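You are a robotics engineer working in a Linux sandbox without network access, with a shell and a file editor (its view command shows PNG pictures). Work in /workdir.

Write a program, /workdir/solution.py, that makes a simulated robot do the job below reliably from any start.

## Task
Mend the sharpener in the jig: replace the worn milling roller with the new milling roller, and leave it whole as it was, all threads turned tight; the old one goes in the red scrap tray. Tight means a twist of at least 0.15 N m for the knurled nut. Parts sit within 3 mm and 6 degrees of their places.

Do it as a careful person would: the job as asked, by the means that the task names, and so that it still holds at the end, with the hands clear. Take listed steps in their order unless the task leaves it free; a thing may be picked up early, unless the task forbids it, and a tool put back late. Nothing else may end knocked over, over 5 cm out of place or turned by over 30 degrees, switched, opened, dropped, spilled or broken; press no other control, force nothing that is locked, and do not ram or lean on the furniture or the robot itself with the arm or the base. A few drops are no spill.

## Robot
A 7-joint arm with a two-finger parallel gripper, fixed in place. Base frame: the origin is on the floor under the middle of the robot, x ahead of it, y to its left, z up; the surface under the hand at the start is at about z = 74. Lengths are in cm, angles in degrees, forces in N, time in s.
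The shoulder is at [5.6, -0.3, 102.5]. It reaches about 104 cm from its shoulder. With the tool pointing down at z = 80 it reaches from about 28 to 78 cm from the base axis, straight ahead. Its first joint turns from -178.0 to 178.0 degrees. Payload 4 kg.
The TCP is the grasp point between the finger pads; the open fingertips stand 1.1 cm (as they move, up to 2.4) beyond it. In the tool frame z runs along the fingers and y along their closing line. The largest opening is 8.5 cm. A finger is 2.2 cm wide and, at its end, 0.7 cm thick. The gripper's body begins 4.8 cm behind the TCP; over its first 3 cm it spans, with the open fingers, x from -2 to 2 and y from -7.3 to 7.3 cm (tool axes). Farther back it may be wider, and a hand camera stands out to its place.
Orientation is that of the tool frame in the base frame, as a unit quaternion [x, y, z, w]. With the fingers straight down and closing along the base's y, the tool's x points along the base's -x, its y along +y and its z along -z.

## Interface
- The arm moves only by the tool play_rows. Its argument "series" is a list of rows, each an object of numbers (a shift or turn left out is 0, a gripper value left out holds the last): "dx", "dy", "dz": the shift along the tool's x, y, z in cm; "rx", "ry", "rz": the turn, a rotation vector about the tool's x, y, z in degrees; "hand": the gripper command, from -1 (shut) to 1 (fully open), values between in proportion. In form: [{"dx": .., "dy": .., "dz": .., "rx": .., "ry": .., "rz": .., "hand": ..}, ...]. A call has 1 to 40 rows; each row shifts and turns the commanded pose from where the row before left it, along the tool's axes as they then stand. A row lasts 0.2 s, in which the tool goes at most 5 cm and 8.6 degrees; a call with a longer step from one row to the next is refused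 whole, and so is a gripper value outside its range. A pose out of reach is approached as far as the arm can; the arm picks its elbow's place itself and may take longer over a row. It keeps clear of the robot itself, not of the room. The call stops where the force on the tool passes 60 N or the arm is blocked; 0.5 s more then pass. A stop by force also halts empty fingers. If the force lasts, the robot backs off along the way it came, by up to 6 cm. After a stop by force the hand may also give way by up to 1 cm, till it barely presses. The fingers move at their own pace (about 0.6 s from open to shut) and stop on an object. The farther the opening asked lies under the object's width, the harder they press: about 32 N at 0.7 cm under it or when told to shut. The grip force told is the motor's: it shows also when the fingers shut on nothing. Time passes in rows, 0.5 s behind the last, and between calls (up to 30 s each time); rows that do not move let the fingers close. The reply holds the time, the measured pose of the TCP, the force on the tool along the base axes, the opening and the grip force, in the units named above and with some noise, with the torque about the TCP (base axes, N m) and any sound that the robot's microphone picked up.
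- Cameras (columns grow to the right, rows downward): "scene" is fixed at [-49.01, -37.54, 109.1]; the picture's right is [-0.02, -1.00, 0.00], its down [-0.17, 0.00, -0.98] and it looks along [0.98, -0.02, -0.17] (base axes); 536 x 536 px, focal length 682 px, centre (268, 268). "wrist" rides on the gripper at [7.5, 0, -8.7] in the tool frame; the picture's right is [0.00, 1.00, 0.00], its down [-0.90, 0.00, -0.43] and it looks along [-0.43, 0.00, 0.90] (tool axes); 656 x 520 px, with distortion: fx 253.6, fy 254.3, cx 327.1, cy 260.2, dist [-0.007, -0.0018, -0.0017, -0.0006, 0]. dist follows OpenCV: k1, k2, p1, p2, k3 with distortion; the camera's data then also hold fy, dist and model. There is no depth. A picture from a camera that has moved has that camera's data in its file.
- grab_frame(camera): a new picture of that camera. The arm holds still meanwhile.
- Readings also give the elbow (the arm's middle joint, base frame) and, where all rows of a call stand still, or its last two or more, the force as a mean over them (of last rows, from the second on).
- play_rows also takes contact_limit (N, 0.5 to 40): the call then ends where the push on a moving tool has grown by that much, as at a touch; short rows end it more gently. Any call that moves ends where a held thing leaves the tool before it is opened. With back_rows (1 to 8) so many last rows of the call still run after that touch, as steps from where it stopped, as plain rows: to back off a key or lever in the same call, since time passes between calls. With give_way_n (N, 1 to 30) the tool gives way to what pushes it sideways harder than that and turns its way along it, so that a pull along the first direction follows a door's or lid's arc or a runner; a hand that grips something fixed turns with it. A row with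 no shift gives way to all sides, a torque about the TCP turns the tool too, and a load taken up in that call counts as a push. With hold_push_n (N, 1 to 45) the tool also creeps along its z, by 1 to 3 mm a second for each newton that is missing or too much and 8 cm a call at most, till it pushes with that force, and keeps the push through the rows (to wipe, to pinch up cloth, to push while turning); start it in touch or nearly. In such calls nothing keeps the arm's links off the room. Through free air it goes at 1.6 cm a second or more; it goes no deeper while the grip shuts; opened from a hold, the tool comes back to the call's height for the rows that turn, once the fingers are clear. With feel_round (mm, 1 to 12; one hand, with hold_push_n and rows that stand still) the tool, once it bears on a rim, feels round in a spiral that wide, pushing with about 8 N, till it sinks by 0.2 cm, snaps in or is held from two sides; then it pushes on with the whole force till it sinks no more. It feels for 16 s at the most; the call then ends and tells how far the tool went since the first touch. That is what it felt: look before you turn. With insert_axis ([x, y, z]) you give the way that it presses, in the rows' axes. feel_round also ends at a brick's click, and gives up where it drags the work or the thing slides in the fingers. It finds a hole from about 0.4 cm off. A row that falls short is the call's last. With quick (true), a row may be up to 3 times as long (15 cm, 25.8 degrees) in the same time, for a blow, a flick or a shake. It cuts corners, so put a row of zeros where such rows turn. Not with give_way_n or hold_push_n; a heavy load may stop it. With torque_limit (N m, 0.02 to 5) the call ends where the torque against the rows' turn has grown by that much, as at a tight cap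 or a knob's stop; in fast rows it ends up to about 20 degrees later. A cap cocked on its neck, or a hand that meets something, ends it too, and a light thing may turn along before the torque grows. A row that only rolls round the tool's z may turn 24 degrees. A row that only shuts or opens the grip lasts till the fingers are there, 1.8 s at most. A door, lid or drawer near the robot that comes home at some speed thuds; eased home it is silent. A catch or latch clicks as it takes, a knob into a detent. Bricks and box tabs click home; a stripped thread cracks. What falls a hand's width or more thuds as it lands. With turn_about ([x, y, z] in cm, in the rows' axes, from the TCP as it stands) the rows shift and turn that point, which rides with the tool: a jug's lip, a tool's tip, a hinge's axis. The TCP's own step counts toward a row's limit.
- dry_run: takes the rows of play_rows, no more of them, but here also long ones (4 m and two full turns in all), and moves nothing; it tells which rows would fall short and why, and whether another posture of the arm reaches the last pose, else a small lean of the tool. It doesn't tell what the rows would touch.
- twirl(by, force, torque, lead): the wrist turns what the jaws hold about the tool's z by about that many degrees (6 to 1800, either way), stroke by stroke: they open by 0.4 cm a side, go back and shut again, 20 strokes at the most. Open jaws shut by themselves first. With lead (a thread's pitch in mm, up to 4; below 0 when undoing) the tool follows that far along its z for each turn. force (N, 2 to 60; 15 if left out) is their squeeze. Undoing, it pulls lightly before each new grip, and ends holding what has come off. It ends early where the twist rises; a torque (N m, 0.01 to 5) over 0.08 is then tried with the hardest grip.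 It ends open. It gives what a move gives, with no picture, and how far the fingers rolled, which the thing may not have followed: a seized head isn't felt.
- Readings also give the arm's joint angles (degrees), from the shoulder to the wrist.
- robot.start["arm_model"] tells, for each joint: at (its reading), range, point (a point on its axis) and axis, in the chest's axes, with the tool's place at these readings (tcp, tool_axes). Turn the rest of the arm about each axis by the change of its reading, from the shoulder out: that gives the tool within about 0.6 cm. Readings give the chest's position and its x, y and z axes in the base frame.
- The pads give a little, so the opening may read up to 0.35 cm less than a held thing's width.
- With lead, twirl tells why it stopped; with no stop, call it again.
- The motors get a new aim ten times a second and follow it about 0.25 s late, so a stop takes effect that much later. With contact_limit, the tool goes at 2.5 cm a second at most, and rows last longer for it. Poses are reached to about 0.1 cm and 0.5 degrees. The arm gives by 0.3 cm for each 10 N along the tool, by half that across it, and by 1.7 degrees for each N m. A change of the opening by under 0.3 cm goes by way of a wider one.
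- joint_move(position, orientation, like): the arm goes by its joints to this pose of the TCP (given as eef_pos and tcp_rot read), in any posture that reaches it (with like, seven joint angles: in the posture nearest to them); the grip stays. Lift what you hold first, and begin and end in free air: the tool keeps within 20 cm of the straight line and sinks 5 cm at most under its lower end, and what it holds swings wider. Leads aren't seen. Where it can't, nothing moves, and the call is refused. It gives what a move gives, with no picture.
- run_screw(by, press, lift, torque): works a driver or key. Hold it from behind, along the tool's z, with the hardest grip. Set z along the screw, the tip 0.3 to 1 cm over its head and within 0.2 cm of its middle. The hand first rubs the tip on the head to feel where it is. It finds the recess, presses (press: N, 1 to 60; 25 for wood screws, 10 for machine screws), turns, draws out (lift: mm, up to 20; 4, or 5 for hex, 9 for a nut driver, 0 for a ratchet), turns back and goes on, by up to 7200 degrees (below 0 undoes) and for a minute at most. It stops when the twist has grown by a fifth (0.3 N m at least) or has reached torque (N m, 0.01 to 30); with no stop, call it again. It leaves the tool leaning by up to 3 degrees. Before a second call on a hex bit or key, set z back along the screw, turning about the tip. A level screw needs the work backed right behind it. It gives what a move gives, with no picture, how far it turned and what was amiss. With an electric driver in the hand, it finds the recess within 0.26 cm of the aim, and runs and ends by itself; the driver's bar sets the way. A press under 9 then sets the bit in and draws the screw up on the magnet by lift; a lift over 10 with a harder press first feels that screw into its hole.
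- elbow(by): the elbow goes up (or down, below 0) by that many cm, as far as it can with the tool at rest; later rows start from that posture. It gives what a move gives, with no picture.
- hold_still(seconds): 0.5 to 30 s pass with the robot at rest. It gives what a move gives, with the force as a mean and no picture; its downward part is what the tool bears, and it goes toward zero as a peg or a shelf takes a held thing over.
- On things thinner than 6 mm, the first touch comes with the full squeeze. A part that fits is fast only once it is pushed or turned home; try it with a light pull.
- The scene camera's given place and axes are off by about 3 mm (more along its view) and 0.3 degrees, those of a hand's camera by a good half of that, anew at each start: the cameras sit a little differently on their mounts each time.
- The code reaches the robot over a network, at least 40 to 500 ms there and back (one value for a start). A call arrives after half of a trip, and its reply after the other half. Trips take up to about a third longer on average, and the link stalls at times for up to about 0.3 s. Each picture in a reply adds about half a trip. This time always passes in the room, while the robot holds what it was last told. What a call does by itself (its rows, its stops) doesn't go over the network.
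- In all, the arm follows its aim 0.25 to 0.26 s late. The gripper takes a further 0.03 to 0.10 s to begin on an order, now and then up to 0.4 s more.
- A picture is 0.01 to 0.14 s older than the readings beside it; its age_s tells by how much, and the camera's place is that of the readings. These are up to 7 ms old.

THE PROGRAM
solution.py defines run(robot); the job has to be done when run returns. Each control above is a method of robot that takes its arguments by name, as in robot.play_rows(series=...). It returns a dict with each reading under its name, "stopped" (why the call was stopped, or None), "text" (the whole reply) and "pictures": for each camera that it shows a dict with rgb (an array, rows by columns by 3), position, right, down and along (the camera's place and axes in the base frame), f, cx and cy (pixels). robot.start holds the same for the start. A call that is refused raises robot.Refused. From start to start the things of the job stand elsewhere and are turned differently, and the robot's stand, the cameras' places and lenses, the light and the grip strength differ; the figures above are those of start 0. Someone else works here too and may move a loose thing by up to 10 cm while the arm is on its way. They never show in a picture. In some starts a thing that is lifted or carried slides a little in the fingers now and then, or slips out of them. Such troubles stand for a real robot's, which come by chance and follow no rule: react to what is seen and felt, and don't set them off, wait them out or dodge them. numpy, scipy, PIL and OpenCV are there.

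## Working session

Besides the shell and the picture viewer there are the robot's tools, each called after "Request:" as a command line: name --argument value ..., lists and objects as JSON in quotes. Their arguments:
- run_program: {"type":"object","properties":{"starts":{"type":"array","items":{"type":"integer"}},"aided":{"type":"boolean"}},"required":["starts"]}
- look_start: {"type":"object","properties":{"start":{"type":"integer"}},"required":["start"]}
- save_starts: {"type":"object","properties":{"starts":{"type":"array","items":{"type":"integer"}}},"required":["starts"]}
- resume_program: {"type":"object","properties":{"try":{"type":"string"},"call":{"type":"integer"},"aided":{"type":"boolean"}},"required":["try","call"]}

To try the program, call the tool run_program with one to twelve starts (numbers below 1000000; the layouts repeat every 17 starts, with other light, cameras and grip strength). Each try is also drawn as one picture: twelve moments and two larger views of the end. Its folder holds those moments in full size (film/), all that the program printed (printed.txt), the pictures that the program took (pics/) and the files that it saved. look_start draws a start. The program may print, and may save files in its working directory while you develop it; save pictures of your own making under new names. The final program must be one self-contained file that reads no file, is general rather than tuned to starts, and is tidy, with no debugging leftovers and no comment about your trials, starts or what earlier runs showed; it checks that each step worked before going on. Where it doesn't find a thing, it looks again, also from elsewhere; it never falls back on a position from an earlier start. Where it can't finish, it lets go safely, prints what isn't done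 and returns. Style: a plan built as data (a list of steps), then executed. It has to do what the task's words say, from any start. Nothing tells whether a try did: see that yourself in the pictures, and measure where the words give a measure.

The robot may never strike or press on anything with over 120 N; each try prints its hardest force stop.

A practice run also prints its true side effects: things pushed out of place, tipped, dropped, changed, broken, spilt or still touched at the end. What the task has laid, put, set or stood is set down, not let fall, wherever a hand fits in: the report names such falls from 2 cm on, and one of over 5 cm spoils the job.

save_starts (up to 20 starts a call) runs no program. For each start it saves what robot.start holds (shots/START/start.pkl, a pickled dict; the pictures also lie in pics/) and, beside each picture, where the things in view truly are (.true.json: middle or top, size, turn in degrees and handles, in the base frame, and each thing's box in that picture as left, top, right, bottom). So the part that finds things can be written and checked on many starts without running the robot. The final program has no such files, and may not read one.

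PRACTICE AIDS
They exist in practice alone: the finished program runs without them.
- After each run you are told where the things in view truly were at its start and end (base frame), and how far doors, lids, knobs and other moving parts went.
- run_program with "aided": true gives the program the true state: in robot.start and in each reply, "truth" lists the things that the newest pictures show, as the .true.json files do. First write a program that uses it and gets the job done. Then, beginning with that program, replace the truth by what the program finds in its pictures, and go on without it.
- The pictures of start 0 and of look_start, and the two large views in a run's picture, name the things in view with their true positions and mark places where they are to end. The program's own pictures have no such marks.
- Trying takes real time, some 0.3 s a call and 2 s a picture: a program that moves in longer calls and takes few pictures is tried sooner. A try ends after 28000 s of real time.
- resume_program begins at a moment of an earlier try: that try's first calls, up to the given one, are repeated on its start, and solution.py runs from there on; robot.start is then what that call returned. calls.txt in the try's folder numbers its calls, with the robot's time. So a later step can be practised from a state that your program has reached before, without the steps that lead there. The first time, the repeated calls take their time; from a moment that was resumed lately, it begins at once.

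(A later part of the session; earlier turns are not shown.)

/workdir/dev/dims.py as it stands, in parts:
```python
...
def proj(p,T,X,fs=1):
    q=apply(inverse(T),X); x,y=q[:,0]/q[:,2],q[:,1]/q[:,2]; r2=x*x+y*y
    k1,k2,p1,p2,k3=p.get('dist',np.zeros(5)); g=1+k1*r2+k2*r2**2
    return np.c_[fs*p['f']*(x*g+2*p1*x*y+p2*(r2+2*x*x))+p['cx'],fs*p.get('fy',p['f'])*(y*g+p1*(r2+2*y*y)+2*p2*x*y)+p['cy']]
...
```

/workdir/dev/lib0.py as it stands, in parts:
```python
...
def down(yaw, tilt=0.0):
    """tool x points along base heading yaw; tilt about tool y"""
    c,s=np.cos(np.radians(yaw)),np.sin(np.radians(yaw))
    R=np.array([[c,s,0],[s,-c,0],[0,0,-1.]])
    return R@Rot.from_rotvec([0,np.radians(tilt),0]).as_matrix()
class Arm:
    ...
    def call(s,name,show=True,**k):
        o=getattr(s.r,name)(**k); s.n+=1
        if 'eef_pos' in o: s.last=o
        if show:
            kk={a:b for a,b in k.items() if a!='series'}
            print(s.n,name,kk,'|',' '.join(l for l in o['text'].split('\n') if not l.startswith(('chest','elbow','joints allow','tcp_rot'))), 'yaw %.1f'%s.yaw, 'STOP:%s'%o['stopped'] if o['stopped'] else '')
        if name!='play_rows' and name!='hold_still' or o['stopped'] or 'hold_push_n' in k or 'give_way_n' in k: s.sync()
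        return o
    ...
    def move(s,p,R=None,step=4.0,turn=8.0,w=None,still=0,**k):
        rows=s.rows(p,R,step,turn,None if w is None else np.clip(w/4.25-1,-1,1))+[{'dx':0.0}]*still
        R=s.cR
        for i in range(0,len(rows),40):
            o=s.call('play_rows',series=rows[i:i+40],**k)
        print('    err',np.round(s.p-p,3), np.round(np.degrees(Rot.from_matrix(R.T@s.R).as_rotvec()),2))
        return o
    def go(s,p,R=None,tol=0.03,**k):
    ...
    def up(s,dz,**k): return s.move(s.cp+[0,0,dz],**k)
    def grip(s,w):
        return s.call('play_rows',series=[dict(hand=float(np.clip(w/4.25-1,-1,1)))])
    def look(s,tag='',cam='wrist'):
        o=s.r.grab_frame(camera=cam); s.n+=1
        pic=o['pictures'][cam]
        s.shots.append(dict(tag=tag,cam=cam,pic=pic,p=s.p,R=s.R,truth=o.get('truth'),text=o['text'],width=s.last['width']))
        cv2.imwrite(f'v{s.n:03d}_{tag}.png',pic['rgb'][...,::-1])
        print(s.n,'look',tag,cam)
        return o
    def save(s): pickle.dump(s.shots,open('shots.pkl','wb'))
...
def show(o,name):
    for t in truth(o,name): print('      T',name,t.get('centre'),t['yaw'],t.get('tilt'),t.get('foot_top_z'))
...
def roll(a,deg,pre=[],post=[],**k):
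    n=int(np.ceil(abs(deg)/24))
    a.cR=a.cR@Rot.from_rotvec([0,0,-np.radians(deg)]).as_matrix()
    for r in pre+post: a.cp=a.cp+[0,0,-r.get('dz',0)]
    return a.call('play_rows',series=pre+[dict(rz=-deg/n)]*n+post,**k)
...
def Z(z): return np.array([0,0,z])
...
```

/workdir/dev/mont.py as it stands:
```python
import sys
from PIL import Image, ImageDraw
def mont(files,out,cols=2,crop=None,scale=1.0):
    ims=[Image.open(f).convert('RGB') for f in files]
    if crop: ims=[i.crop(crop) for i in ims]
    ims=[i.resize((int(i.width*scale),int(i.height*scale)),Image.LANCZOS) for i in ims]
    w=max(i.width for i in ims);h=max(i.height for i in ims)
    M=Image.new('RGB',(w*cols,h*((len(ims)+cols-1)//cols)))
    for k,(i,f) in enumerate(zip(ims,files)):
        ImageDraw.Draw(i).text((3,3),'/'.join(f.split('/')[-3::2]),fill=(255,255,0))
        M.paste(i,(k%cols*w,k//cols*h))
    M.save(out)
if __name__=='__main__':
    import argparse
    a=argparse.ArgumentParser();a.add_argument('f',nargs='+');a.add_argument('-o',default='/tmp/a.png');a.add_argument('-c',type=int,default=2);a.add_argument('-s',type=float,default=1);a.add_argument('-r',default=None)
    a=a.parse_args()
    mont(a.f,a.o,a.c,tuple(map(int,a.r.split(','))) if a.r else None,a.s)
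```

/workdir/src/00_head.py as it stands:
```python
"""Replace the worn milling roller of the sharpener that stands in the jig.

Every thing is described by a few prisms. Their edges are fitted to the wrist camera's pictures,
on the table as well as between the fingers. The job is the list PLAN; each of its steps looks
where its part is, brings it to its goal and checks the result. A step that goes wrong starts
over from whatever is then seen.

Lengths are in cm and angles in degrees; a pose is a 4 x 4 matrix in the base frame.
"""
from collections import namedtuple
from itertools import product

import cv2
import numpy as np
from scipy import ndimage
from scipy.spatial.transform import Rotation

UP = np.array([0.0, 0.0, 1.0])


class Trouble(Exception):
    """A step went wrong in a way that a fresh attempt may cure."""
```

```bash
cd /workdir; cat dev/lib0.py; cat dev/dims.py; cat dev/d1.py; cat dev/d2.py; cat solution.py | tail -80
```

```text
import numpy as np, cv2, time, pickle
from scipy.spatial.transform import Rotation as Rot
np.set_printoptions(suppress=True,precision=3,linewidth=200)
def down(yaw, tilt=0.0):
    """tool x points along base heading yaw; tilt about tool y"""
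    c,s=np.cos(np.radians(yaw)),np.sin(np.radians(yaw))
    R=np.array([[c,s,0],[s,-c,0],[0,0,-1.]])
    return R@Rot.from_rotvec([0,np.radians(tilt),0]).as_matrix()
class Arm:
    def __init__(s,robot):
        s.r=robot; s.last=robot.start; s.n=0; s.shots=[]; s.sync()
    def sync(s): s.cp,s.cR=s.p,s.R
    @property
    def p(s): return np.array(s.last['eef_pos'],float)
    @property
    def R(s): return Rot.from_quat(s.last['tcp_rot']).as_matrix()
    @property
    def yaw(s): return np.degrees(np.arctan2(s.R[1,0],s.R[0,0]))%360
    def call(s,name,show=True,**k):
        o=getattr(s.r,name)(**k); s.n+=1
        if 'eef_pos' in o: s.last=o
        if show:
            kk={a:b for a,b in k.items() if a!='series'}
            print(s.n,name,kk,'|',' '.join(l for l in o['text'].split('\n') if not l.startswith(('chest','elbow','joints allow','tcp_rot'))), 'yaw %.1f'%s.yaw, 'STOP:%s'%o['stopped'] if o['stopped'] else '')
        if name!='play_rows' and name!='hold_still' or o['stopped'] or 'hold_push_n' in k or 'give_way_n' in k: s.sync()
        return o
    def rows(s,p,R=None,step=4.0,turn=8.0,hand=None):
        p0,R0=s.cp,s.cR
        R=R0 if R is None else R
        rv=Rot.from_matrix(R0.T@R).as_rotvec()
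        d=np.array(p,float)-p0
        n=int(max(1,np.ceil(np.linalg.norm(d)/step),np.ceil(np.degrees(np.linalg.norm(rv))/turn)))
        out=[]
        for i in range(n):
            Ri=R0@Rot.from_rotvec(rv*i/n).as_matrix()
            t=Ri.T@d/n; w=np.degrees(rv)/n
            row=dict(dx=t[0],dy=t[1],dz=t[2],rx=w[0],ry=w[1],rz=w[2])
            row={k:float(v) for k,v in row.items()}
            if hand is not None: row['hand']=float(hand)
            out.append(row)
        s.cp,s.cR=np.array(p,float),R
        return out
    def move(s,p,R=None,step=4.0,turn=8.0,w=None,still=0,**k):
        rows=s.rows(p,R,step,turn,None if w is None else np.clip(w/4.25-1,-1,1))+[{'dx':0.0}]*still
        R=s.cR
        for i in range(0,len(rows),40):
            o=s.call('play_rows',series=rows[i:i+40],**k)
        print('    err',np.round(s.p-p,3), np.round(np.degrees(Rot.from_matrix(R.T@s.R).as_rotvec()),2))
        return o
    def go(s,p,R=None,tol=0.03,**k):
        R=s.cR if R is None else R
        p=np.array(p,float)
        s.move(p,R,**k)
        for i in range(3):
            e=p-s.p; er=Rot.from_matrix(s.R.T@R).as_rotvec()
            if np.linalg.norm(e)<tol and np.degrees(np.linalg.norm(er))<0.3: break
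            s.cp,s.cR=s.p,s.R
            s.move(p,R,still=1)
    def up(s,dz,**k): return s.move(s.cp+[0,0,dz],**k)
    def grip(s,w):
        return s.call('play_rows',series=[dict(hand=float(np.clip(w/4.25-1,-1,1)))])
    def look(s,tag='',cam='wrist'):
        o=s.r.grab_frame(camera=cam); s.n+=1
        pic=o['pictures'][cam]
        s.shots.append(dict(tag=tag,cam=cam,pic=pic,p=s.p,R=s.R,truth=o.get('truth'),text=o['text'],width=s.last['width']))
        cv2.imwrite(f'v{s.n:03d}_{tag}.png',pic['rgb'][...,::-1])
        print(s.n,'look',tag,cam)
        return o
    def save(s): pickle.dump(s.shots,open('shots.pkl','wb'))
def truth(o,name): return [t for t in o['truth'] if t['name']==name]
def show(o,name):
    for t in truth(o,name): print('      T',name,t.get('centre'),t['yaw'],t.get('tilt'),t.get('foot_top_z'))
U=np.array([-1,-1,0])/2**.5; F=np.array([-1,1,0])/2**.5
def H(w): return float(np.clip(w/4.25-1,-1,1))
def roll(a,deg,pre=[],post=[],**k):
    n=int(np.ceil(abs(deg)/24))
    a.cR=a.cR@Rot.from_rotvec([0,0,-np.radians(deg)]).as_matrix()
    for r in pre+post: a.cp=a.cp+[0,0,-r.get('dz',0)]
    return a.call('play_rows',series=pre+[dict(rz=-deg/n)]*n+post,**k)
def tip(w): return 1.1+np.sqrt(5.71**2-(w/2-.54)**2)-4.34
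def Z(z): return np.array([0,0,z])
def turn_to(a,yaw):
    cy=np.degrees(np.arctan2(a.cR[1,0],a.cR[0,0]))
    cy=(cy-120)%360+120
    if abs(yaw-cy)>0.01: roll(a,yaw-cy)
def setdown(a,p,ztcp,wopen):
    a.move(p+Z(ztcp+1.0))
    a.move(p+Z(ztcp-0.5),step=0.1,contact_limit=3)
    a.grip(wopen)
    a.up(4)
import pickle,sys,glob
exec(open('/workdir/src/00_head.py').read()+open('/workdir/src/10_geometry.py').read())
from scipy.optimize import least_squares
np.set_printoptions(suppress=True,precision=3,linewidth=200)
def campose(p):
    T=np.eye(4); M=np.array([p['right'],p['down'],p['along']]).T; u,_,v=np.linalg.svd(M); T[:3,:3]=u@v; T[:3,3]=p['position']; return T
def proj(p,T,X,fs=1):
    q=apply(inverse(T),X); x,y=q[:,0]/q[:,2],q[:,1]/q[:,2]; r2=x*x+y*y
    k1,k2,p1,p2,k3=p.get('dist',np.zeros(5)); g=1+k1*r2+k2*r2**2
    return np.c_[fs*p['f']*(x*g+2*p1*x*y+p2*(r2+2*x*x))+p['cx'],fs*p.get('fy',p['f'])*(y*g+p1*(r2+2*y*y)+2*p2*x*y)+p['cy']]
def draw(p,T,items,out,crop=(178,150,478,420),s=4):
    im=cv2.resize(p['rgb'][crop[1]:crop[3],crop[0]:crop[2],::-1],None,fx=s,fy=s,interpolation=cv2.INTER_CUBIC)
    im=(255*(im/255.)**0.7).astype(np.uint8)
    for sh,P in items:
        pts,_,_=sh.edges(apply(inverse(P),T[:3,3])); W=apply(P,pts)
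        for o,Q in items:
            if o is not sh or Q is not P: W=W[~o.hides(apply(inverse(Q),W),apply(inverse(Q),T[:3,3]))]
        for u in (proj(p,T,W)-crop[:2]+0.5)*s-0.5: cv2.circle(im,(int(u[0]*16),int(u[1]*16)),20,(0,255,0),-1,cv2.LINE_AA,4)
    if out: cv2.imwrite(out,im)
    return im
def measure(p,T,sh,P,others,rng):
    eye=T[:3,3]
    pts,tan,ins=sh.edges(apply(inverse(P),eye)); W=apply(P,pts); keep=np.ones(len(W),bool)
    for o,Q in others: keep&=~o.hides(apply(inverse(Q),W),apply(inverse(Q),eye))
    pts,tan,ins,W=pts[keep],tan[keep],ins[keep],W[keep]
    uv=proj(p,T,W); t=unit(proj(p,T,apply(P,pts+0.05*tan))-uv); n=np.c_[t[:,1],-t[:,0]]
    n*=np.sign(np.sum(n*(uv-proj(p,T,apply(P,ins))),1))[:,None]
    off=np.arange(-rng-1,rng+1.01,0.25); g=(uv[:,None]+off[None,:,None]*n[:,None]).astype(np.float32)
    im=cv2.GaussianBlur(p['rgb'].astype(np.float32),(0,0),0.6)
    pr=cv2.remap(im,g[...,0],g[...,1],cv2.INTER_CUBIC)
    d=np.linalg.norm(pr[:,4:]-pr[:,:-4],axis=2); off=off[2:-2]
    k=np.clip(d.argmax(1),1,len(off)-2); i=np.arange(len(k)); a,b,c=d[i,k-1],d[i,k],d[i,k+1]
    ok=(b>=a)&(b>=c)&(b>6)
    o=off[k]+0.25*np.clip((a-c)/(2*(a-2*b+c)-1e-6),-1,1)
    return pts[ok],n[ok],(uv+o[:,None]*n)[ok],tan[ok],ins[ok]
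def bundle(views,groups,dims,free,poses,sig,cal=np.zeros(6),calsig=(.2,.2,.2,.25,.25,.25),fsig=1e-6,ranges=(4,2.5,1.5,1.5)):
    """groups(dims)->list of (poseIndex, prism, viewfilter)"""
    x=np.r_[cal,0,np.zeros(6*len(poses)),[dims[k] for k in free]]; x0=x.copy()
    sg=np.r_[calsig,fsig,np.ravel(sig),[0.3]*len(free)]
    def unpack(x):
        d=dict(dims); d.update(zip(free,x[7+6*len(poses):]))
        return nudge(x[:6]),1+x[6],[P@nudge(x[7+6*i:13+6*i]) for i,P in enumerate(poses)],groups(d),d
    for rng in ranges:
        C,fs,Ps,G,d=unpack(x); shapes=[Shape(g[1],step=0.2) if g[1].role!='hole' else Shape(g[1],cylinder(.01,-50,-49.9,role='bulk'),step=0.15) for g in G]
        obs=[]
        for vi,p in enumerate(views):
            T=campose(p)@C
            act=[k for k,g in enumerate(G) if len(g)<3 or vi in g[2]]
            for k in act:
                if G[k][1].role=='bulk': continue
                pts,n,m,_,_=measure(p,T,shapes[k],Ps[G[k][0]],[(shapes[j],Ps[G[j][0]]) for j in act if j!=k and G[j][1].role!='hole']+p.get('occ',[]),rng)
                pr=G[k][1]
                if len(pts): obs.append((p,campose(p),k,(pts-[pr.x,pr.y,pr.z0])/[pr.a,pr.b,pr.z1-pr.z0],n,m))
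        def res(y):
            x=x0+y*sg; C,fs,Ps,G,d=unpack(x); out=[]
            for p,T,k,rel,n,m in obs:
                pr=G[k][1]; pts=rel*[pr.a,pr.b,pr.z1-pr.z0]+[pr.x,pr.y,pr.z0]
                out.append(np.sum((proj(p,T@C,apply(Ps[G[k][0]],pts),fs)-m)*n,1))
            r=np.concatenate(out)/0.4
            return np.r_[np.sign(r)*np.sqrt(np.log1p(r*r)),y]
        y=(x-x0)/sg
        for it in range(3):
            r=res(y); J=np.array([(res(y+1e-3*e)-r)/1e-3 for e in np.eye(len(y))]).T
            y=y-np.linalg.lstsq(J,r,rcond=None)[0]
        x=x0+y*sg
    C,fs,Ps,G,d=unpack(x)
    r=res(y)[:-len(y)]; r=np.sqrt(np.expm1(r*r))*0.4
    return x[:6],fs,Ps,d,np.median(r)
exec(open('/workdir/dev/dims.py').read())
S=pickle.load(open('/workdir/runs/006_start3/shots.pkl','rb'))
t=[x for x in S[0]['truth'] if x['name']=='sharpener top'][0]; print(t)
P=shift(t['centre'][0],t['centre'][1],74)@turn(z=-135)
sh=Shape(Prism(7.2,5.1,0,0,0.9),Prism(5.7,3.6,0,0.9,2.5),Prism(4.8,2.7,.8,0.9,10.9,role='bulk'),Prism(4.9,2.9,0.8,10.9,13.1),cylinder(1.25,13.1,14.3),cylinder(.7,13.1,14.3,role='hole'),
 *[c for x in(-4,4) for c in (cylinder(1.25,14.3,15.5,x),cylinder(.6,13.1,14.3,x),cylinder(.27,14.3,15.5,x,role='hole'))])
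ims=[draw(s['pic'],campose(s['pic']),[(sh,P)],None,(208,150,448,410),4) for s in S[1:3]]
cv2.imwrite('/tmp/a.png',np.hstack(ims))
exec(open('/workdir/dev/dims.py').read())
D=dict(ja=7.7,jb=4.9,jz=.9,fa=6.0,fb=3.8,fz=2.5,ta=4.85,tb=2.85,tz=13.1,br=1.27,bz=14.3,hr=.7,nr=1.27,nz0=14.3,nz=15.5,kr=.6,nh=.27,sx=4.0)
def G(d):
    g=[(0,Prism(d['ja'],d['jb'],0,0,d['jz'])),(0,Prism(d['fa'],d['fb'],0,d['jz'],d['fz'])),(1,Prism(4.8,2.7,.8,0.9,10.9,role='bulk')),(1,Prism(4.9,2.9,.8,10.9,12.9,role='bulk')),
     (1,Prism(d['ta'],d['tb'],0.8,12.95,d['tz'])),(1,cylinder(d['br'],d['tz'],d['bz'])),(1,cylinder(d['hr'],13.1,d['bz'],role='hole'))]
    for x in (-d['sx'],d['sx']): g+=[(1,cylinder(d['nr'],d['nz0'],d['nz'],x)),(1,cylinder(d['kr'],d['tz'],d['nz0'],x)),(1,cylinder(d['nh'],14.3,d['nz'],x,role='hole'))]
    return g
free=[k for k in D if k not in('nz',)]
print(free)
for s in (3,0,7,9,11,6):
    S=pickle.load(open(f'/workdir/runs/006_start{s}/shots.pkl','rb'))
    t=[x for x in S[0]['truth'] if x['name']=='sharpener top'][0]
    P=shift(t['centre'][0],t['centre'][1],74)@turn(z=-135)
    V=[x['pic'] for x in S[:5]]
    cal,fs,Ps,d,r=bundle(V,G,D,free,[P,P],[[.3,.3,1e-4,1e-4,1e-4,1]]*2,ranges=(4,3,2,1.5,1.5))
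    print(s,cal,round(fs,4),[(p[:3,3],round(yaw_of(p),2)) for p in Ps],round(r,2)); print('   ',' '.join(f'{k}={d[k]:.2f}' for k in free))
    def move(s,p,R=None,step=4.0,turn=8.0,w=None,still=0,**k):
        rows=s.rows(p,R,step,turn,None if w is None else np.clip(w/4.25-1,-1,1))+[{'dx':0.0}]*still
        R=s.cR
        for i in range(0,len(rows),40):
            o=s.call('play_rows',series=rows[i:i+40],**k)
        print('    err',np.round(s.p-p,3), np.round(np.degrees(Rot.from_matrix(R.T@s.R).as_rotvec()),2))
        return o
    def go(s,p,R=None,tol=0.03,**k):
        R=s.cR if R is None else R
        p=np.array(p,float)
        s.move(p,R,**k)
        for i in range(3):
            e=p-s.p; er=Rot.from_matrix(s.R.T@R).as_rotvec()
            if np.linalg.norm(e)<tol and np.degrees(np.linalg.norm(er))<0.3: break
            s.cp,s.cR=s.p,s.R
            s.move(p,R,still=1)
    def up(s,dz,**k): return s.move(s.cp+[0,0,dz],**k)
    def grip(s,w):
        return s.call('play_rows',series=[dict(hand=float(np.clip(w/4.25-1,-1,1)))])
    def look(s,tag='',cam='wrist'):
        o=s.r.grab_frame(camera=cam); s.n+=1
        pic=o['pictures'][cam]
        s.shots.append(dict(tag=tag,cam=cam,pic=pic,p=s.p,R=s.R,truth=o.get('truth'),text=o['text'],width=s.last['width']))
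        cv2.imwrite(f'v{s.n:03d}_{tag}.png',pic['rgb'][...,::-1])
        print(s.n,'look',tag,cam)
        return o
    def save(s): pickle.dump(s.shots,open('shots.pkl','wb'))
def truth(o,name): return [t for t in o['truth'] if t['name']==name]
def show(o,name):
    for t in truth(o,name): print('      T',name,t.get('centre'),t['yaw'],t.get('tilt'),t.get('foot_top_z'))
U=np.array([-1,-1,0])/2**.5; F=np.array([-1,1,0])/2**.5
def H(w): return float(np.clip(w/4.25-1,-1,1))
def roll(a,deg,pre=[],post=[],**k):
    n=int(np.ceil(abs(deg)/24))
    a.cR=a.cR@Rot.from_rotvec([0,0,-np.radians(deg)]).as_matrix()
    for r in pre+post: a.cp=a.cp+[0,0,-r.get('dz',0)]
    return a.call('play_rows',series=pre+[dict(rz=-deg/n)]*n+post,**k)
def tip(w): return 1.1+np.sqrt(5.71**2-(w/2-.54)**2)-4.34
def Z(z): return np.array([0,0,z])
def turn_to(a,yaw):
    cy=np.degrees(np.arctan2(a.cR[1,0],a.cR[0,0]))
    cy=(cy-120)%360+120
    if abs(yaw-cy)>0.01: roll(a,yaw-cy)
def setdown(a,p,ztcp,wopen):
    a.move(p+Z(ztcp+1.0))
    a.move(p+Z(ztcp-0.5),step=0.1,contact_limit=3)
    a.grip(wopen)
    a.up(4)
def run(robot):
    a=Arm(robot)
    t0=time.time()
    c=np.array(truth(robot.start,'sharpener top')[0]['centre']); c[2]=0
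    a.move(c+3*F+Z(106),down(140),still=1); o=a.look('survey')
    h=np.array(truth(o,'new milling roller')[0]['centre']); h[2]=0
    a.move(c+Z(94),down(140),still=1); a.look('cal')
    a.move(c+Z(94),down(225,-15),still=1); a.look('cal')
    a.move(c+Z(94),down(310,10),still=1); a.look('cal')
    a.move(c+4*U+Z(93),down(225),still=1); a.look('cal')
    a.move(c+4*U+Z(95),down(225))
    a.move(h+Z(95),down(225))
    a.move(h+Z(87),down(225),w=5,still=1); o=a.look('new')
    h=np.array(truth(o,'new milling roller')[0]['centre']); h[2]=0
    a.move(h+Z(86),down(150),w=4,still=1); o=a.look('new')
    a.move(h+Z(79.75+2.43),step=1,contact_limit=5)
    a.grip(0.4); o=a.look('held'); show(o,'new milling roller')
    for i in range(4):
        a.move(h+Z(85),step=0.5)
        o=a.move(h+Z(96))
        if not o['stopped']: o=a.move(c-16*U+Z(96),down(200))
        if not o['stopped']: o=a.move(h+Z(96),down(150))
        if not o['stopped']: o=a.move(h+Z(85))
        stop=o['stopped']
        o=a.look('held'); show(o,'new milling roller'); print(a.p)
        if stop:
            a.move(c+3*F+Z(106),down(140),w=8.5,still=1); o=a.look('survey'); show(o,'new milling roller')
            break
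        hh=truth(o,'roller holder'); show(o,'roller holder')
        o=a.move(h+Z(82.0),step=0.1,contact_limit=4)
    print('real',time.time()-t0)
    a.save()
```

```bash
cd /workdir; sed -i "s/cylinder(.01,-50,-49.9,role='bulk')/cylinder(.2,-50,-49.9,role='bulk')/" dev/dims.py; time python3 dev/d2.py; ls runs/005_start0 | head -80; ls runs/006_start3
```

```text
['ja', 'jb', 'jz', 'fa', 'fb', 'fz', 'ta', 'tb', 'tz', 'br', 'bz', 'hr', 'nr', 'nz0', 'kr', 'nh', 'sx']
calls.txt
film
film.png
pics
printed.txt
shots.pkl
solution.py
v002_v180.png
v005_empty1.4.png
v009_empty2.5.png
v013_empty5.8.png
v017_empty7.5.png
v022_nut.png
v059_off.png
v065_parked.png
v068_nut.png
v105_off.png
v111_parked.png
v114_before.png
v117_held.png
v119_lifted.png
v120_sc.png
v126_parked.png
v129_before.png
v132_held.png
v134_lifted.png
v135_sc.png
v141_parked.png
v144_open225.png
v146_open135.png
v149_heldr.png
v151_liftedr.png
v152_sc.png
v154_inside.png
calls.txt
film
film.png
pics
printed.txt
shots.pkl
solution.py
v002_survey.png
v004_cal.png
v006_cal.png
v008_cal.png
v010_cal.png
v014_new.png
v016_new.png
v019_held.png
v025_held.png
v032_held.png
v039_held.png
v046_held.pngTraceback (most recent call last):
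  File "/workdir/dev/d2.py", line 15, in <module>
    cal,fs,Ps,d,r=bundle(V,G,D,free,[P,P],[[.3,.3,1e-4,1e-4,1e-4,1]]*2,ranges=(4,3,2,1.5,1.5))
                  ~~~~~~^^^^^^^^^^^^^^^^^^^^^^^^^^^^^^^^^^^^^^^^^^^^^^^^^^^^^^^^^^^^^^^^^^^^^^
  File "<string>", line 51, in bundle
  File "<string>", line 30, in measure
cv2.error: OpenCV(4.12.0) /io/opencv/modules/imgproc/src/imgwarp.cpp:1703: error: (-215:Assertion failed) !_map1.empty() in function 'remap'


real	0m0.728s
user	0m0.787s
sys	0m0.104s
```

View /workdir/start0/pics/000_scene.png

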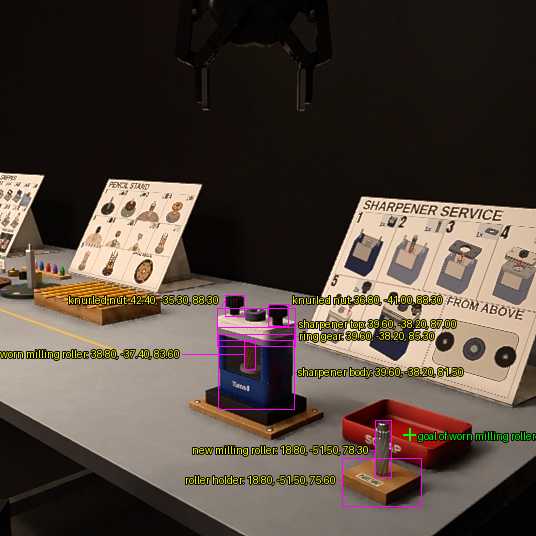

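```bash
cd /workdir; python3 - <<'E'
s=open('dev/dims.py').read()
s=s.replace("    uv=proj(p,T,W); t=unit","    if not len(W): return [],[],[],[],[]\n    uv=proj(p,T,W); t=unit")
open('dev/dims.py','w').write(s)
E
time python3 dev/d2.py; python3 dev/mont.py runs/005_start0/v002_v180.png runs/005_start0/v111_parked.png runs/005_start0/v141_parked.png runs/005_start0/v144_open225.png -c 2 -o /tmp/a.png
```

```text
['ja', 'jb', 'jz', 'fa', 'fb', 'fz', 'ta', 'tb', 'tz', 'br', 'bz', 'hr', 'nr', 'nz0', 'kr', 'nh', 'sx']
3 [-0.008 -0.09  -0.312  0.118  0.143  0.106] 1.0 [(array([ 32.542, -45.155,  74.   ]), np.float64(-134.93)), (array([ 32.537, -45.198,  74.   ]), np.float64(-134.98))] 0.25
    ja=7.78 jb=5.17 jz=0.79 fa=6.19 fb=4.01 fz=1.79 ta=4.87 tb=2.89 tz=13.09 br=1.38 bz=14.29 hr=0.79 nr=1.28 nz0=14.34 kr=0.68 nh=0.33 sx=4.01
0 [ 0.041  0.026 -0.398 -0.053  0.064  0.022] 1.0 [(array([ 39.586, -38.157,  74.   ]), np.float64(-134.82)), (array([ 39.586, -38.17 ,  74.   ]), np.float64(-134.91))] 0.25
    ja=7.80 jb=5.19 jz=0.77 fa=5.99 fb=3.91 fz=2.70 ta=4.88 tb=2.88 tz=13.10 br=1.38 bz=14.27 hr=0.78 nr=1.27 nz0=14.35 kr=0.67 nh=0.32 sx=4.01
7 [-0.176 -0.133 -0.164 -0.14   0.163 -0.186] 1.0 [(array([ 50.196, -48.752,  74.   ]), np.float64(-134.74)), (array([ 50.21 , -48.768,  74.   ]), np.float64(-134.88))] 0.26
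    ja=7.80 jb=5.20 jz=0.78 fa=5.99 fb=3.89 fz=2.75 ta=4.89 tb=2.90 tz=13.11 br=1.37 bz=14.30 hr=0.76 nr=1.27 nz0=14.38 kr=0.65 nh=0.30 sx=4.02
9 [-0.062 -0.206 -0.357  0.015  0.128  0.112] 1.0 [(array([ 39.579, -52.214,  74.   ]), np.float64(-134.91)), (array([ 39.59 , -52.248,  74.   ]), np.float64(-134.98))] 0.29
    ja=7.78 jb=5.18 jz=0.82 fa=6.20 fb=4.02 fz=1.83 ta=4.88 tb=2.91 tz=13.06 br=1.38 bz=14.29 hr=0.78 nr=1.29 nz0=14.36 kr=0.66 nh=0.33 sx=4.02
11 [-0.025  0.278  0.007  0.436  0.008  0.091] 1.0 [(array([ 39.643, -45.284,  74.   ]), np.float64(-134.9)), (array([ 39.634, -45.278,  74.   ]), np.float64(-134.94))] 0.3
    ja=7.81 jb=5.24 jz=0.68 fa=6.20 fb=4.04 fz=1.64 ta=4.81 tb=2.89 tz=13.07 br=1.35 bz=14.35 hr=0.74 nr=1.25 nz0=14.41 kr=0.64 nh=0.30 sx=3.98
6 [ 0.047  0.034  0.205 -0.063  0.067  0.219] 1.0 [(array([ 50.207, -48.724,  74.   ]), np.float64(-135.09)), (array([ 50.217, -48.789,  74.   ]), np.float64(-135.12))] 0.3
    ja=7.76 jb=5.16 jz=0.87 fa=6.04 fb=3.99 fz=2.11 ta=4.87 tb=2.88 tz=13.10 br=1.39 bz=14.27 hr=0.79 nr=1.28 nz0=14.36 kr=0.68 nh=0.33 sx=4.01
real	0m24.489s
user	0m31.900s
sys	0m1.398s
```

View /tmp/a.png

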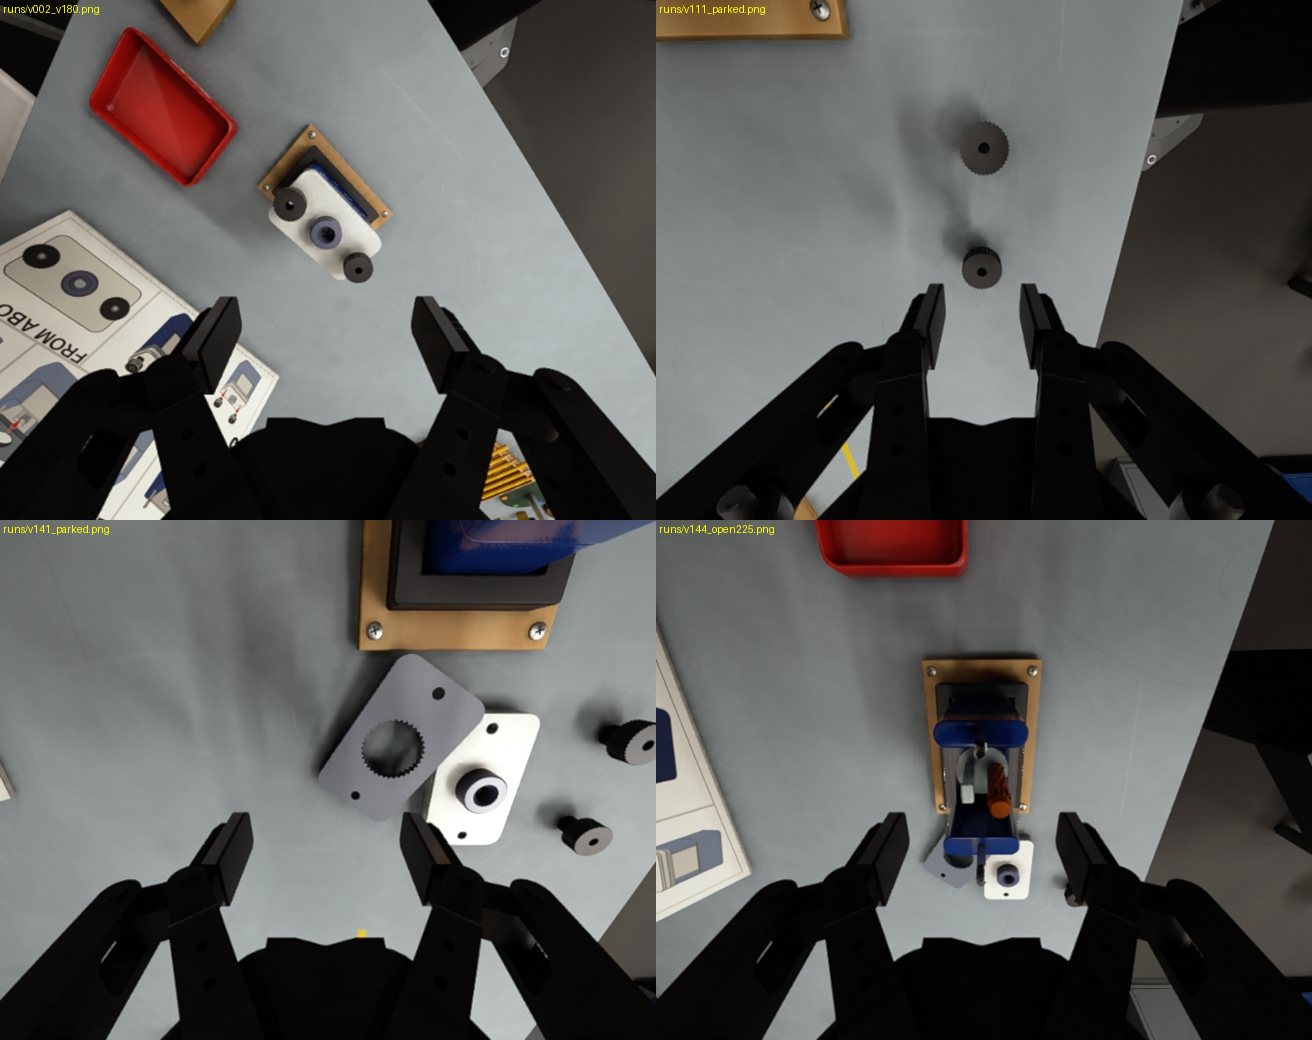

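```bash
cd /workdir; sed -n '/^def run/,$p' runs/005_start0/solution.py; cut -c1-150 runs/005_start0/calls.txt | sed -n '1,30p;50,66p;110,160p'
```

```text
def run(robot):
    a=Arm(robot)
    c=np.array(truth(robot.start,'sharpener top')[0]['centre']); c[2]=0
    a.move(c+[0,0,100],down(180)); a.look('v180')
    a.move(c-16*U+Z(96),down(225))
    for w in (1.4,2.5,5.8,7.5):
        a.move(c-16*U+Z(78),w=w)
        a.look(f'empty{w}')
        a.move(c-16*U+Z(75),step=0.1,contact_limit=2)
        a.call('hold_still',seconds=0.5)
    a.move(c-16*U+Z(96))
    for sgn,park in ((1,c-13*U+12*F),(-1,c-20*U+12*F)):
        n=c+4*U*sgn
        a.move(n+[0,0,94],down(150),w=3.5)
        a.look('nut')
        a.move(n+[0,0,90.7],step=1,contact_limit=5)
        for i in range(16):
            a.grip(1.5)
            o=roll(a,288,pre=[dict(dz=-0.08)])
            z=a.p[2]; cp=a.cp.copy()
            if i>5:
                o=a.move(a.cp+[0,0,0.4],step=0.1,contact_limit=4)
                if not o['stopped']: break
                a.move(cp)
            a.grip(3.5)
            roll(a,-288)
        a.up(3)
        turn_to(a,225)
        o=a.look('off'); show(o,'knurled nut')
        a.move(park+Z(95))
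        setdown(a,park,77.6,4)
        o=a.look('parked'); show(o,'knurled nut')
        a.move(park+Z(95))
    for name,zt,park in (('sharpener top',85.85,c-16*U+3*F),('ring gear',85.0,c-16*U-7*F)):
        a.move(c+Z(93),down(225),w=7.5); a.look('before')
        a.move(c+Z(zt+tip(5.8)),step=1,contact_limit=5)
        a.grip(4.8)
        a.look('held')
        a.up(4.5,step=0.5,contact_limit=10)
        o=a.look('lifted'); show(o,name)
        a.look('sc','scene')
        a.move(park+Z(93))
        setdown(a,park,74.15+tip(5.8),7.5)
        o=a.look('parked'); show(o,name)
        a.move(park+Z(93))
    a.move(c+Z(90),down(225)); a.look('open225')
    a.move(c+1.1*F+Z(90),down(135),w=3); a.look('open135')
    a.move(c+1.1*F+Z(85.1+tip(1.4)),step=1,contact_limit=5)
    a.grip(0.4); a.look('heldr')
    a.up(7,step=0.5,contact_limit=10)
    o=a.look('liftedr'); show(o,'worn milling roller')
    a.look('sc','scene')
    a.move(c-6*F+Z(95)); a.look('inside')
    a.save()
1 2.0 s play_rows
2 2.0 s grab_frame
3 3.9 s play_rows
4 5.5 s play_rows
5 5.5 s grab_frame
6 9.7 s play_rows
7 10.8 s hold_still
8 12.0 s play_rows
9 12.1 s grab_frame
10 16.3 s play_rows
11 17.3 s hold_still
12 18.1 s play_rows
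13 18.1 s grab_frame
14 23.3 s play_rows
15 24.4 s hold_still
16 25.6 s play_rows
17 25.7 s grab_frame
18 32.1 s play_rows
19 33.2 s hold_still
20 34.9 s play_rows
21 37.5 s play_rows
22 37.5 s grab_frame
23 39.5 s play_rows
24 40.4 s play_rows
25 45.5 s play_rows
26 46.4 s play_rows
27 50.9 s play_rows
28 51.9 s play_rows
29 56.5 s play_rows
30 57.5 s play_rows
50 113.5 s play_rows
51 115.0 s play_rows
52 116.8 s play_rows
53 121.2 s play_rows
54 122.2 s play_rows
55 126.9 s play_rows
56 128.4 s play_rows
57 129.3 s play_rows
58 132.4 s play_rows
59 132.5 s grab_frame
60 134.5 s play_rows
61 136.2 s play_rows
62 139.4 s play_rows
63 140.4 s play_rows
64 141.1 s play_rows
65 141.2 s grab_frame
66 142.6 s play_rows
110 247.0 s play_rows
111 247.1 s grab_frame
112 248.5 s play_rows
113 250.2 s play_rows
114 250.3 s grab_frame
115 253.0 s play_rows
116 254.0 s play_rows
117 254.0 s grab_frame
118 256.4 s play_rows
119 256.5 s grab_frame
120 256.6 s grab_frame
121 258.2 s play_rows
122 259.7 s play_rows
123 262.6 s play_rows
124 263.6 s play_rows
125 264.4 s play_rows
126 264.5 s grab_frame
127 265.9 s play_rows
128 267.4 s play_rows
129 267.5 s grab_frame
130 270.5 s play_rows
131 271.4 s play_rows
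132 271.5 s grab_frame
133 273.9 s play_rows
134 273.9 s grab_frame
135 274.0 s grab_frame
136 276.1 s play_rows
137 277.5 s play_rows
138 278.6 s play_rows
139 279.5 s play_rows
140 280.4 s play_rows
141 280.5 s grab_frame
142 281.9 s play_rows
143 283.4 s play_rows
144 283.5 s grab_frame
145 286.6 s play_rows
146 286.7 s grab_frame
147 288.2 s play_rows
148 289.2 s play_rows
149 289.2 s grab_frame
150 292.7 s play_rows
151 292.7 s grab_frame
152 292.8 s grab_frame
153 293.8 s play_rows
154 293.9 s grab_frame
```

```bash
cd /workdir; cat dev/pp.sh; python3 dev/mont.py runs/005_start0/v059_off.png runs/005_start0/v119_lifted.png runs/005_start0/v134_lifted.png runs/005_start0/v146_open135.png runs/005_start0/v151_liftedr.png runs/005_start0/v154_inside.png -c 3 -r 198,150,458,430 -s 2 -o /tmp/a.png
```

```text
#!/bin/bash
sed -e 's/play_rows//; s/grasp_force/gf/; s/joint angles: \[[^]]*\]//; s/time_s: //; s/eef_pos: //; s/ {} |//' "$@" | cut -c1-300
```

View /tmp/a.png

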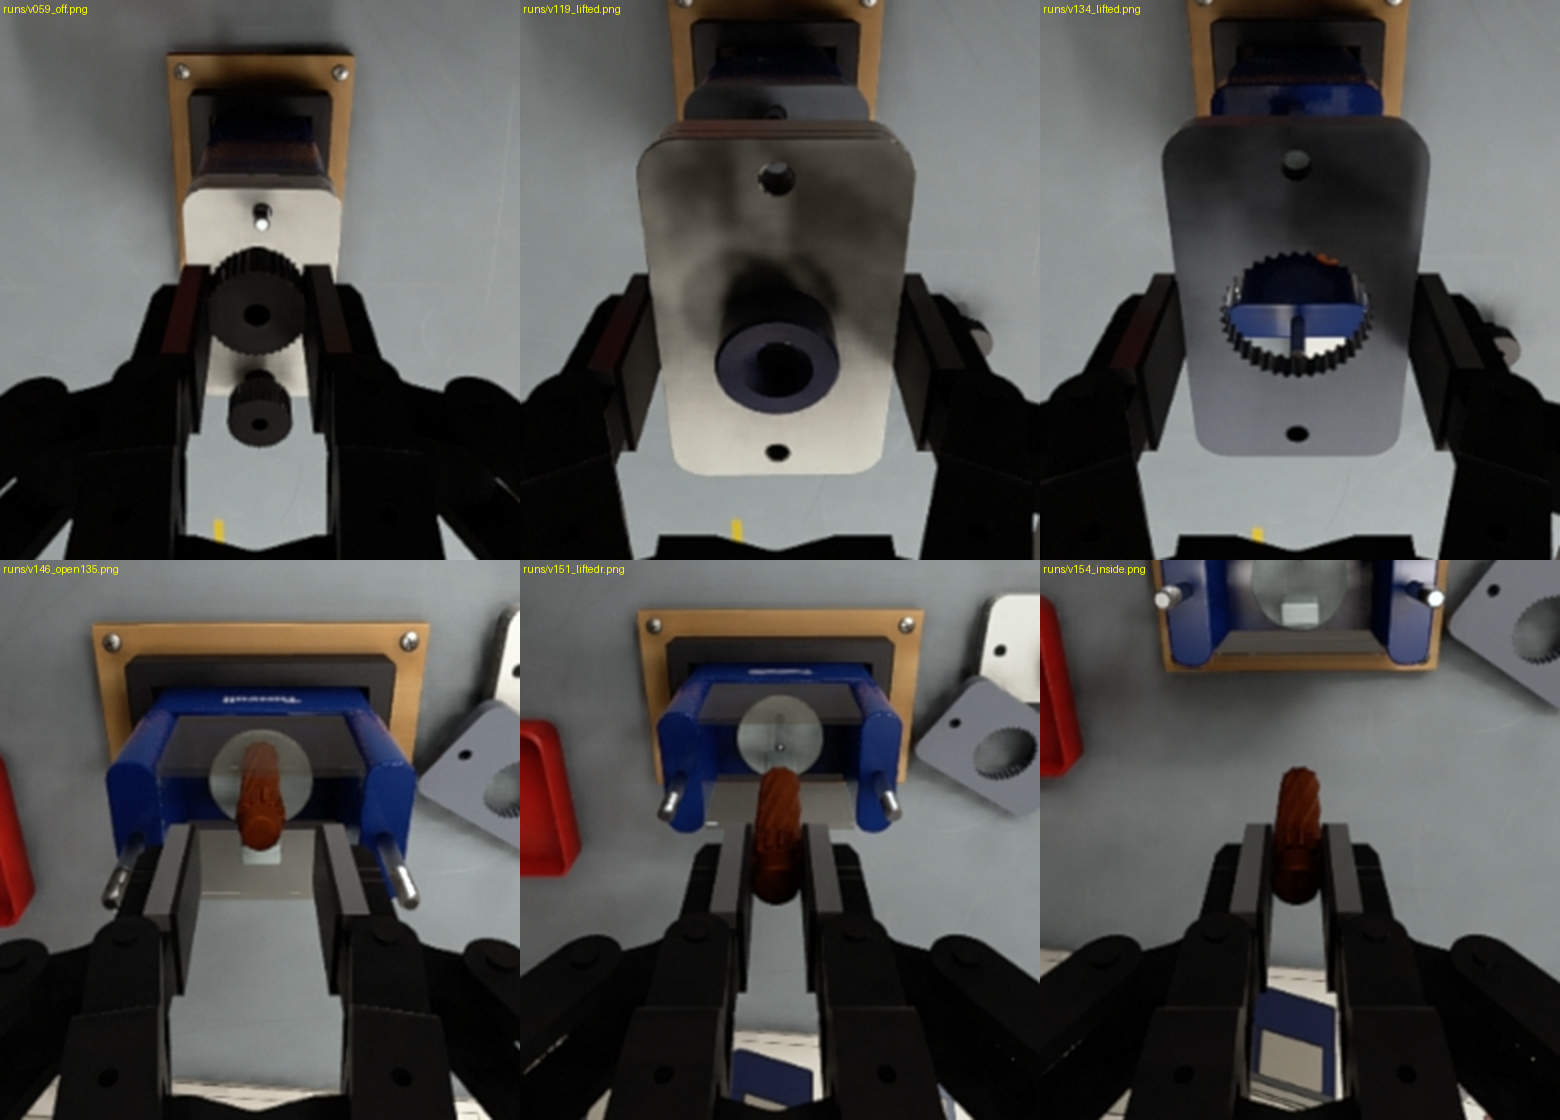

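```bash
cd /workdir; cat dev/lib0.py > solution.py; cat >> solution.py <<'E'
import sys
def run(robot):
    sys.stdout=open('log.txt','w',buffering=1)
    robot.start.update(robot.hold_still(seconds=0.5))
    a=Arm(robot)
    o=a.look('x'); show(o,'knurled nut'); show(o,'sharpener body')
    c=np.array([39.586,-38.17,0]); n=c+4*U
    for off in (0.35,0.25,0.15,0.0):
        print('OFF',off)
        a.go(n+off*F+Z(92.6),down(225))
        o=a.move(n+off*F+Z(90.5),step=0.1,contact_limit=5)
        o=a.call('hold_still',seconds=0.5); show(o,'knurled nut'); show(o,'sharpener body')
        a.look('down')
        if off: a.move(n+off*F+Z(92.6),step=0.5)
    print('THREAD')
    o=roll(a,200,hold_push_n=3); show(o,'knurled nut')
    for i in range(11):
        o=roll(a,-280,hold_push_n=3,torque_limit=0.1); show(o,'knurled nut')
        if o['stopped']: break
        a.grip(3.5)
        roll(a,280)
        a.grip(1.5)
    o=a.call('hold_still',seconds=0.5)
    for tq in (0.1,0.1,0.1):
        o=a.call('play_rows',series=[dict(rz=2)]*20,torque_limit=tq); show(o,'knurled nut'); show(o,'sharpener body')
        o=a.call('hold_still',seconds=1)
    a.grip(3.5); a.up(3); a.look('end')
    a.save()
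E
```

```text
(no output)
```

Request:
resume_program --try "005_start0" --call 59 --aided true

```text
start 0: the program ran to its end; ended at 275 s after 65 calls; force stops 0; side effects: none; picture: runs/007_start0/film.png
truly, at the start (base frame, cm): new milling roller middle [18.8, -51.5, 78.3], turned -140.0 degrees; ring gear middle [39.6, -38.2, 85.3], turned -135.0 degrees; sharpener top middle [39.6, -38.2, 87.0], turned -135.0 degrees; knurled nut middle [42.4, -35.3, 88.3], turned -135.0 degrees; knurled nut middle [36.8, -41.0, 88.3], turned -135.0 degrees; worn milling roller middle [38.8, -37.4, 83.6], turned -135.0 degrees; red scrap tray top [29.7, -56.6, 74.4], turned -135.0 degrees; sharpener body middle [39.6, -38.2, 81.5], turned -135.0 degrees; roller holder middle [18.8, -51.5, 75.6], turned -140.0 degrees
truly, at the end (base frame, cm): new milling roller middle [18.8, -51.5, 78.3], turned -140.0 degrees; ring gear middle [39.1, -37.8, 85.5], turned -135.0 degrees; sharpener top middle [39.0, -37.7, 87.2], turned -135.0 degrees; knurled nut middle [41.7, -34.9, 88.6], turned -133.0 degrees; knurled nut middle [36.0, -40.5, 88.7], turned 118.0 degrees; worn milling roller middle [38.4, -37.1, 83.8], turned -135.0 degrees; red scrap tray top [29.7, -56.6, 74.4], turned -135.0 degrees; sharpener body middle [39.3, -37.9, 81.8], turned -135.0 degrees; scrap tray middle [29.7, -56.6, 75.4], turned -135.0 degrees; roller holder middle [18.8, -51.5, 75.6], turned -140.0 degrees; leaflet middle [63.2, -68.1, 87.3], turned -141.0 degrees
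```

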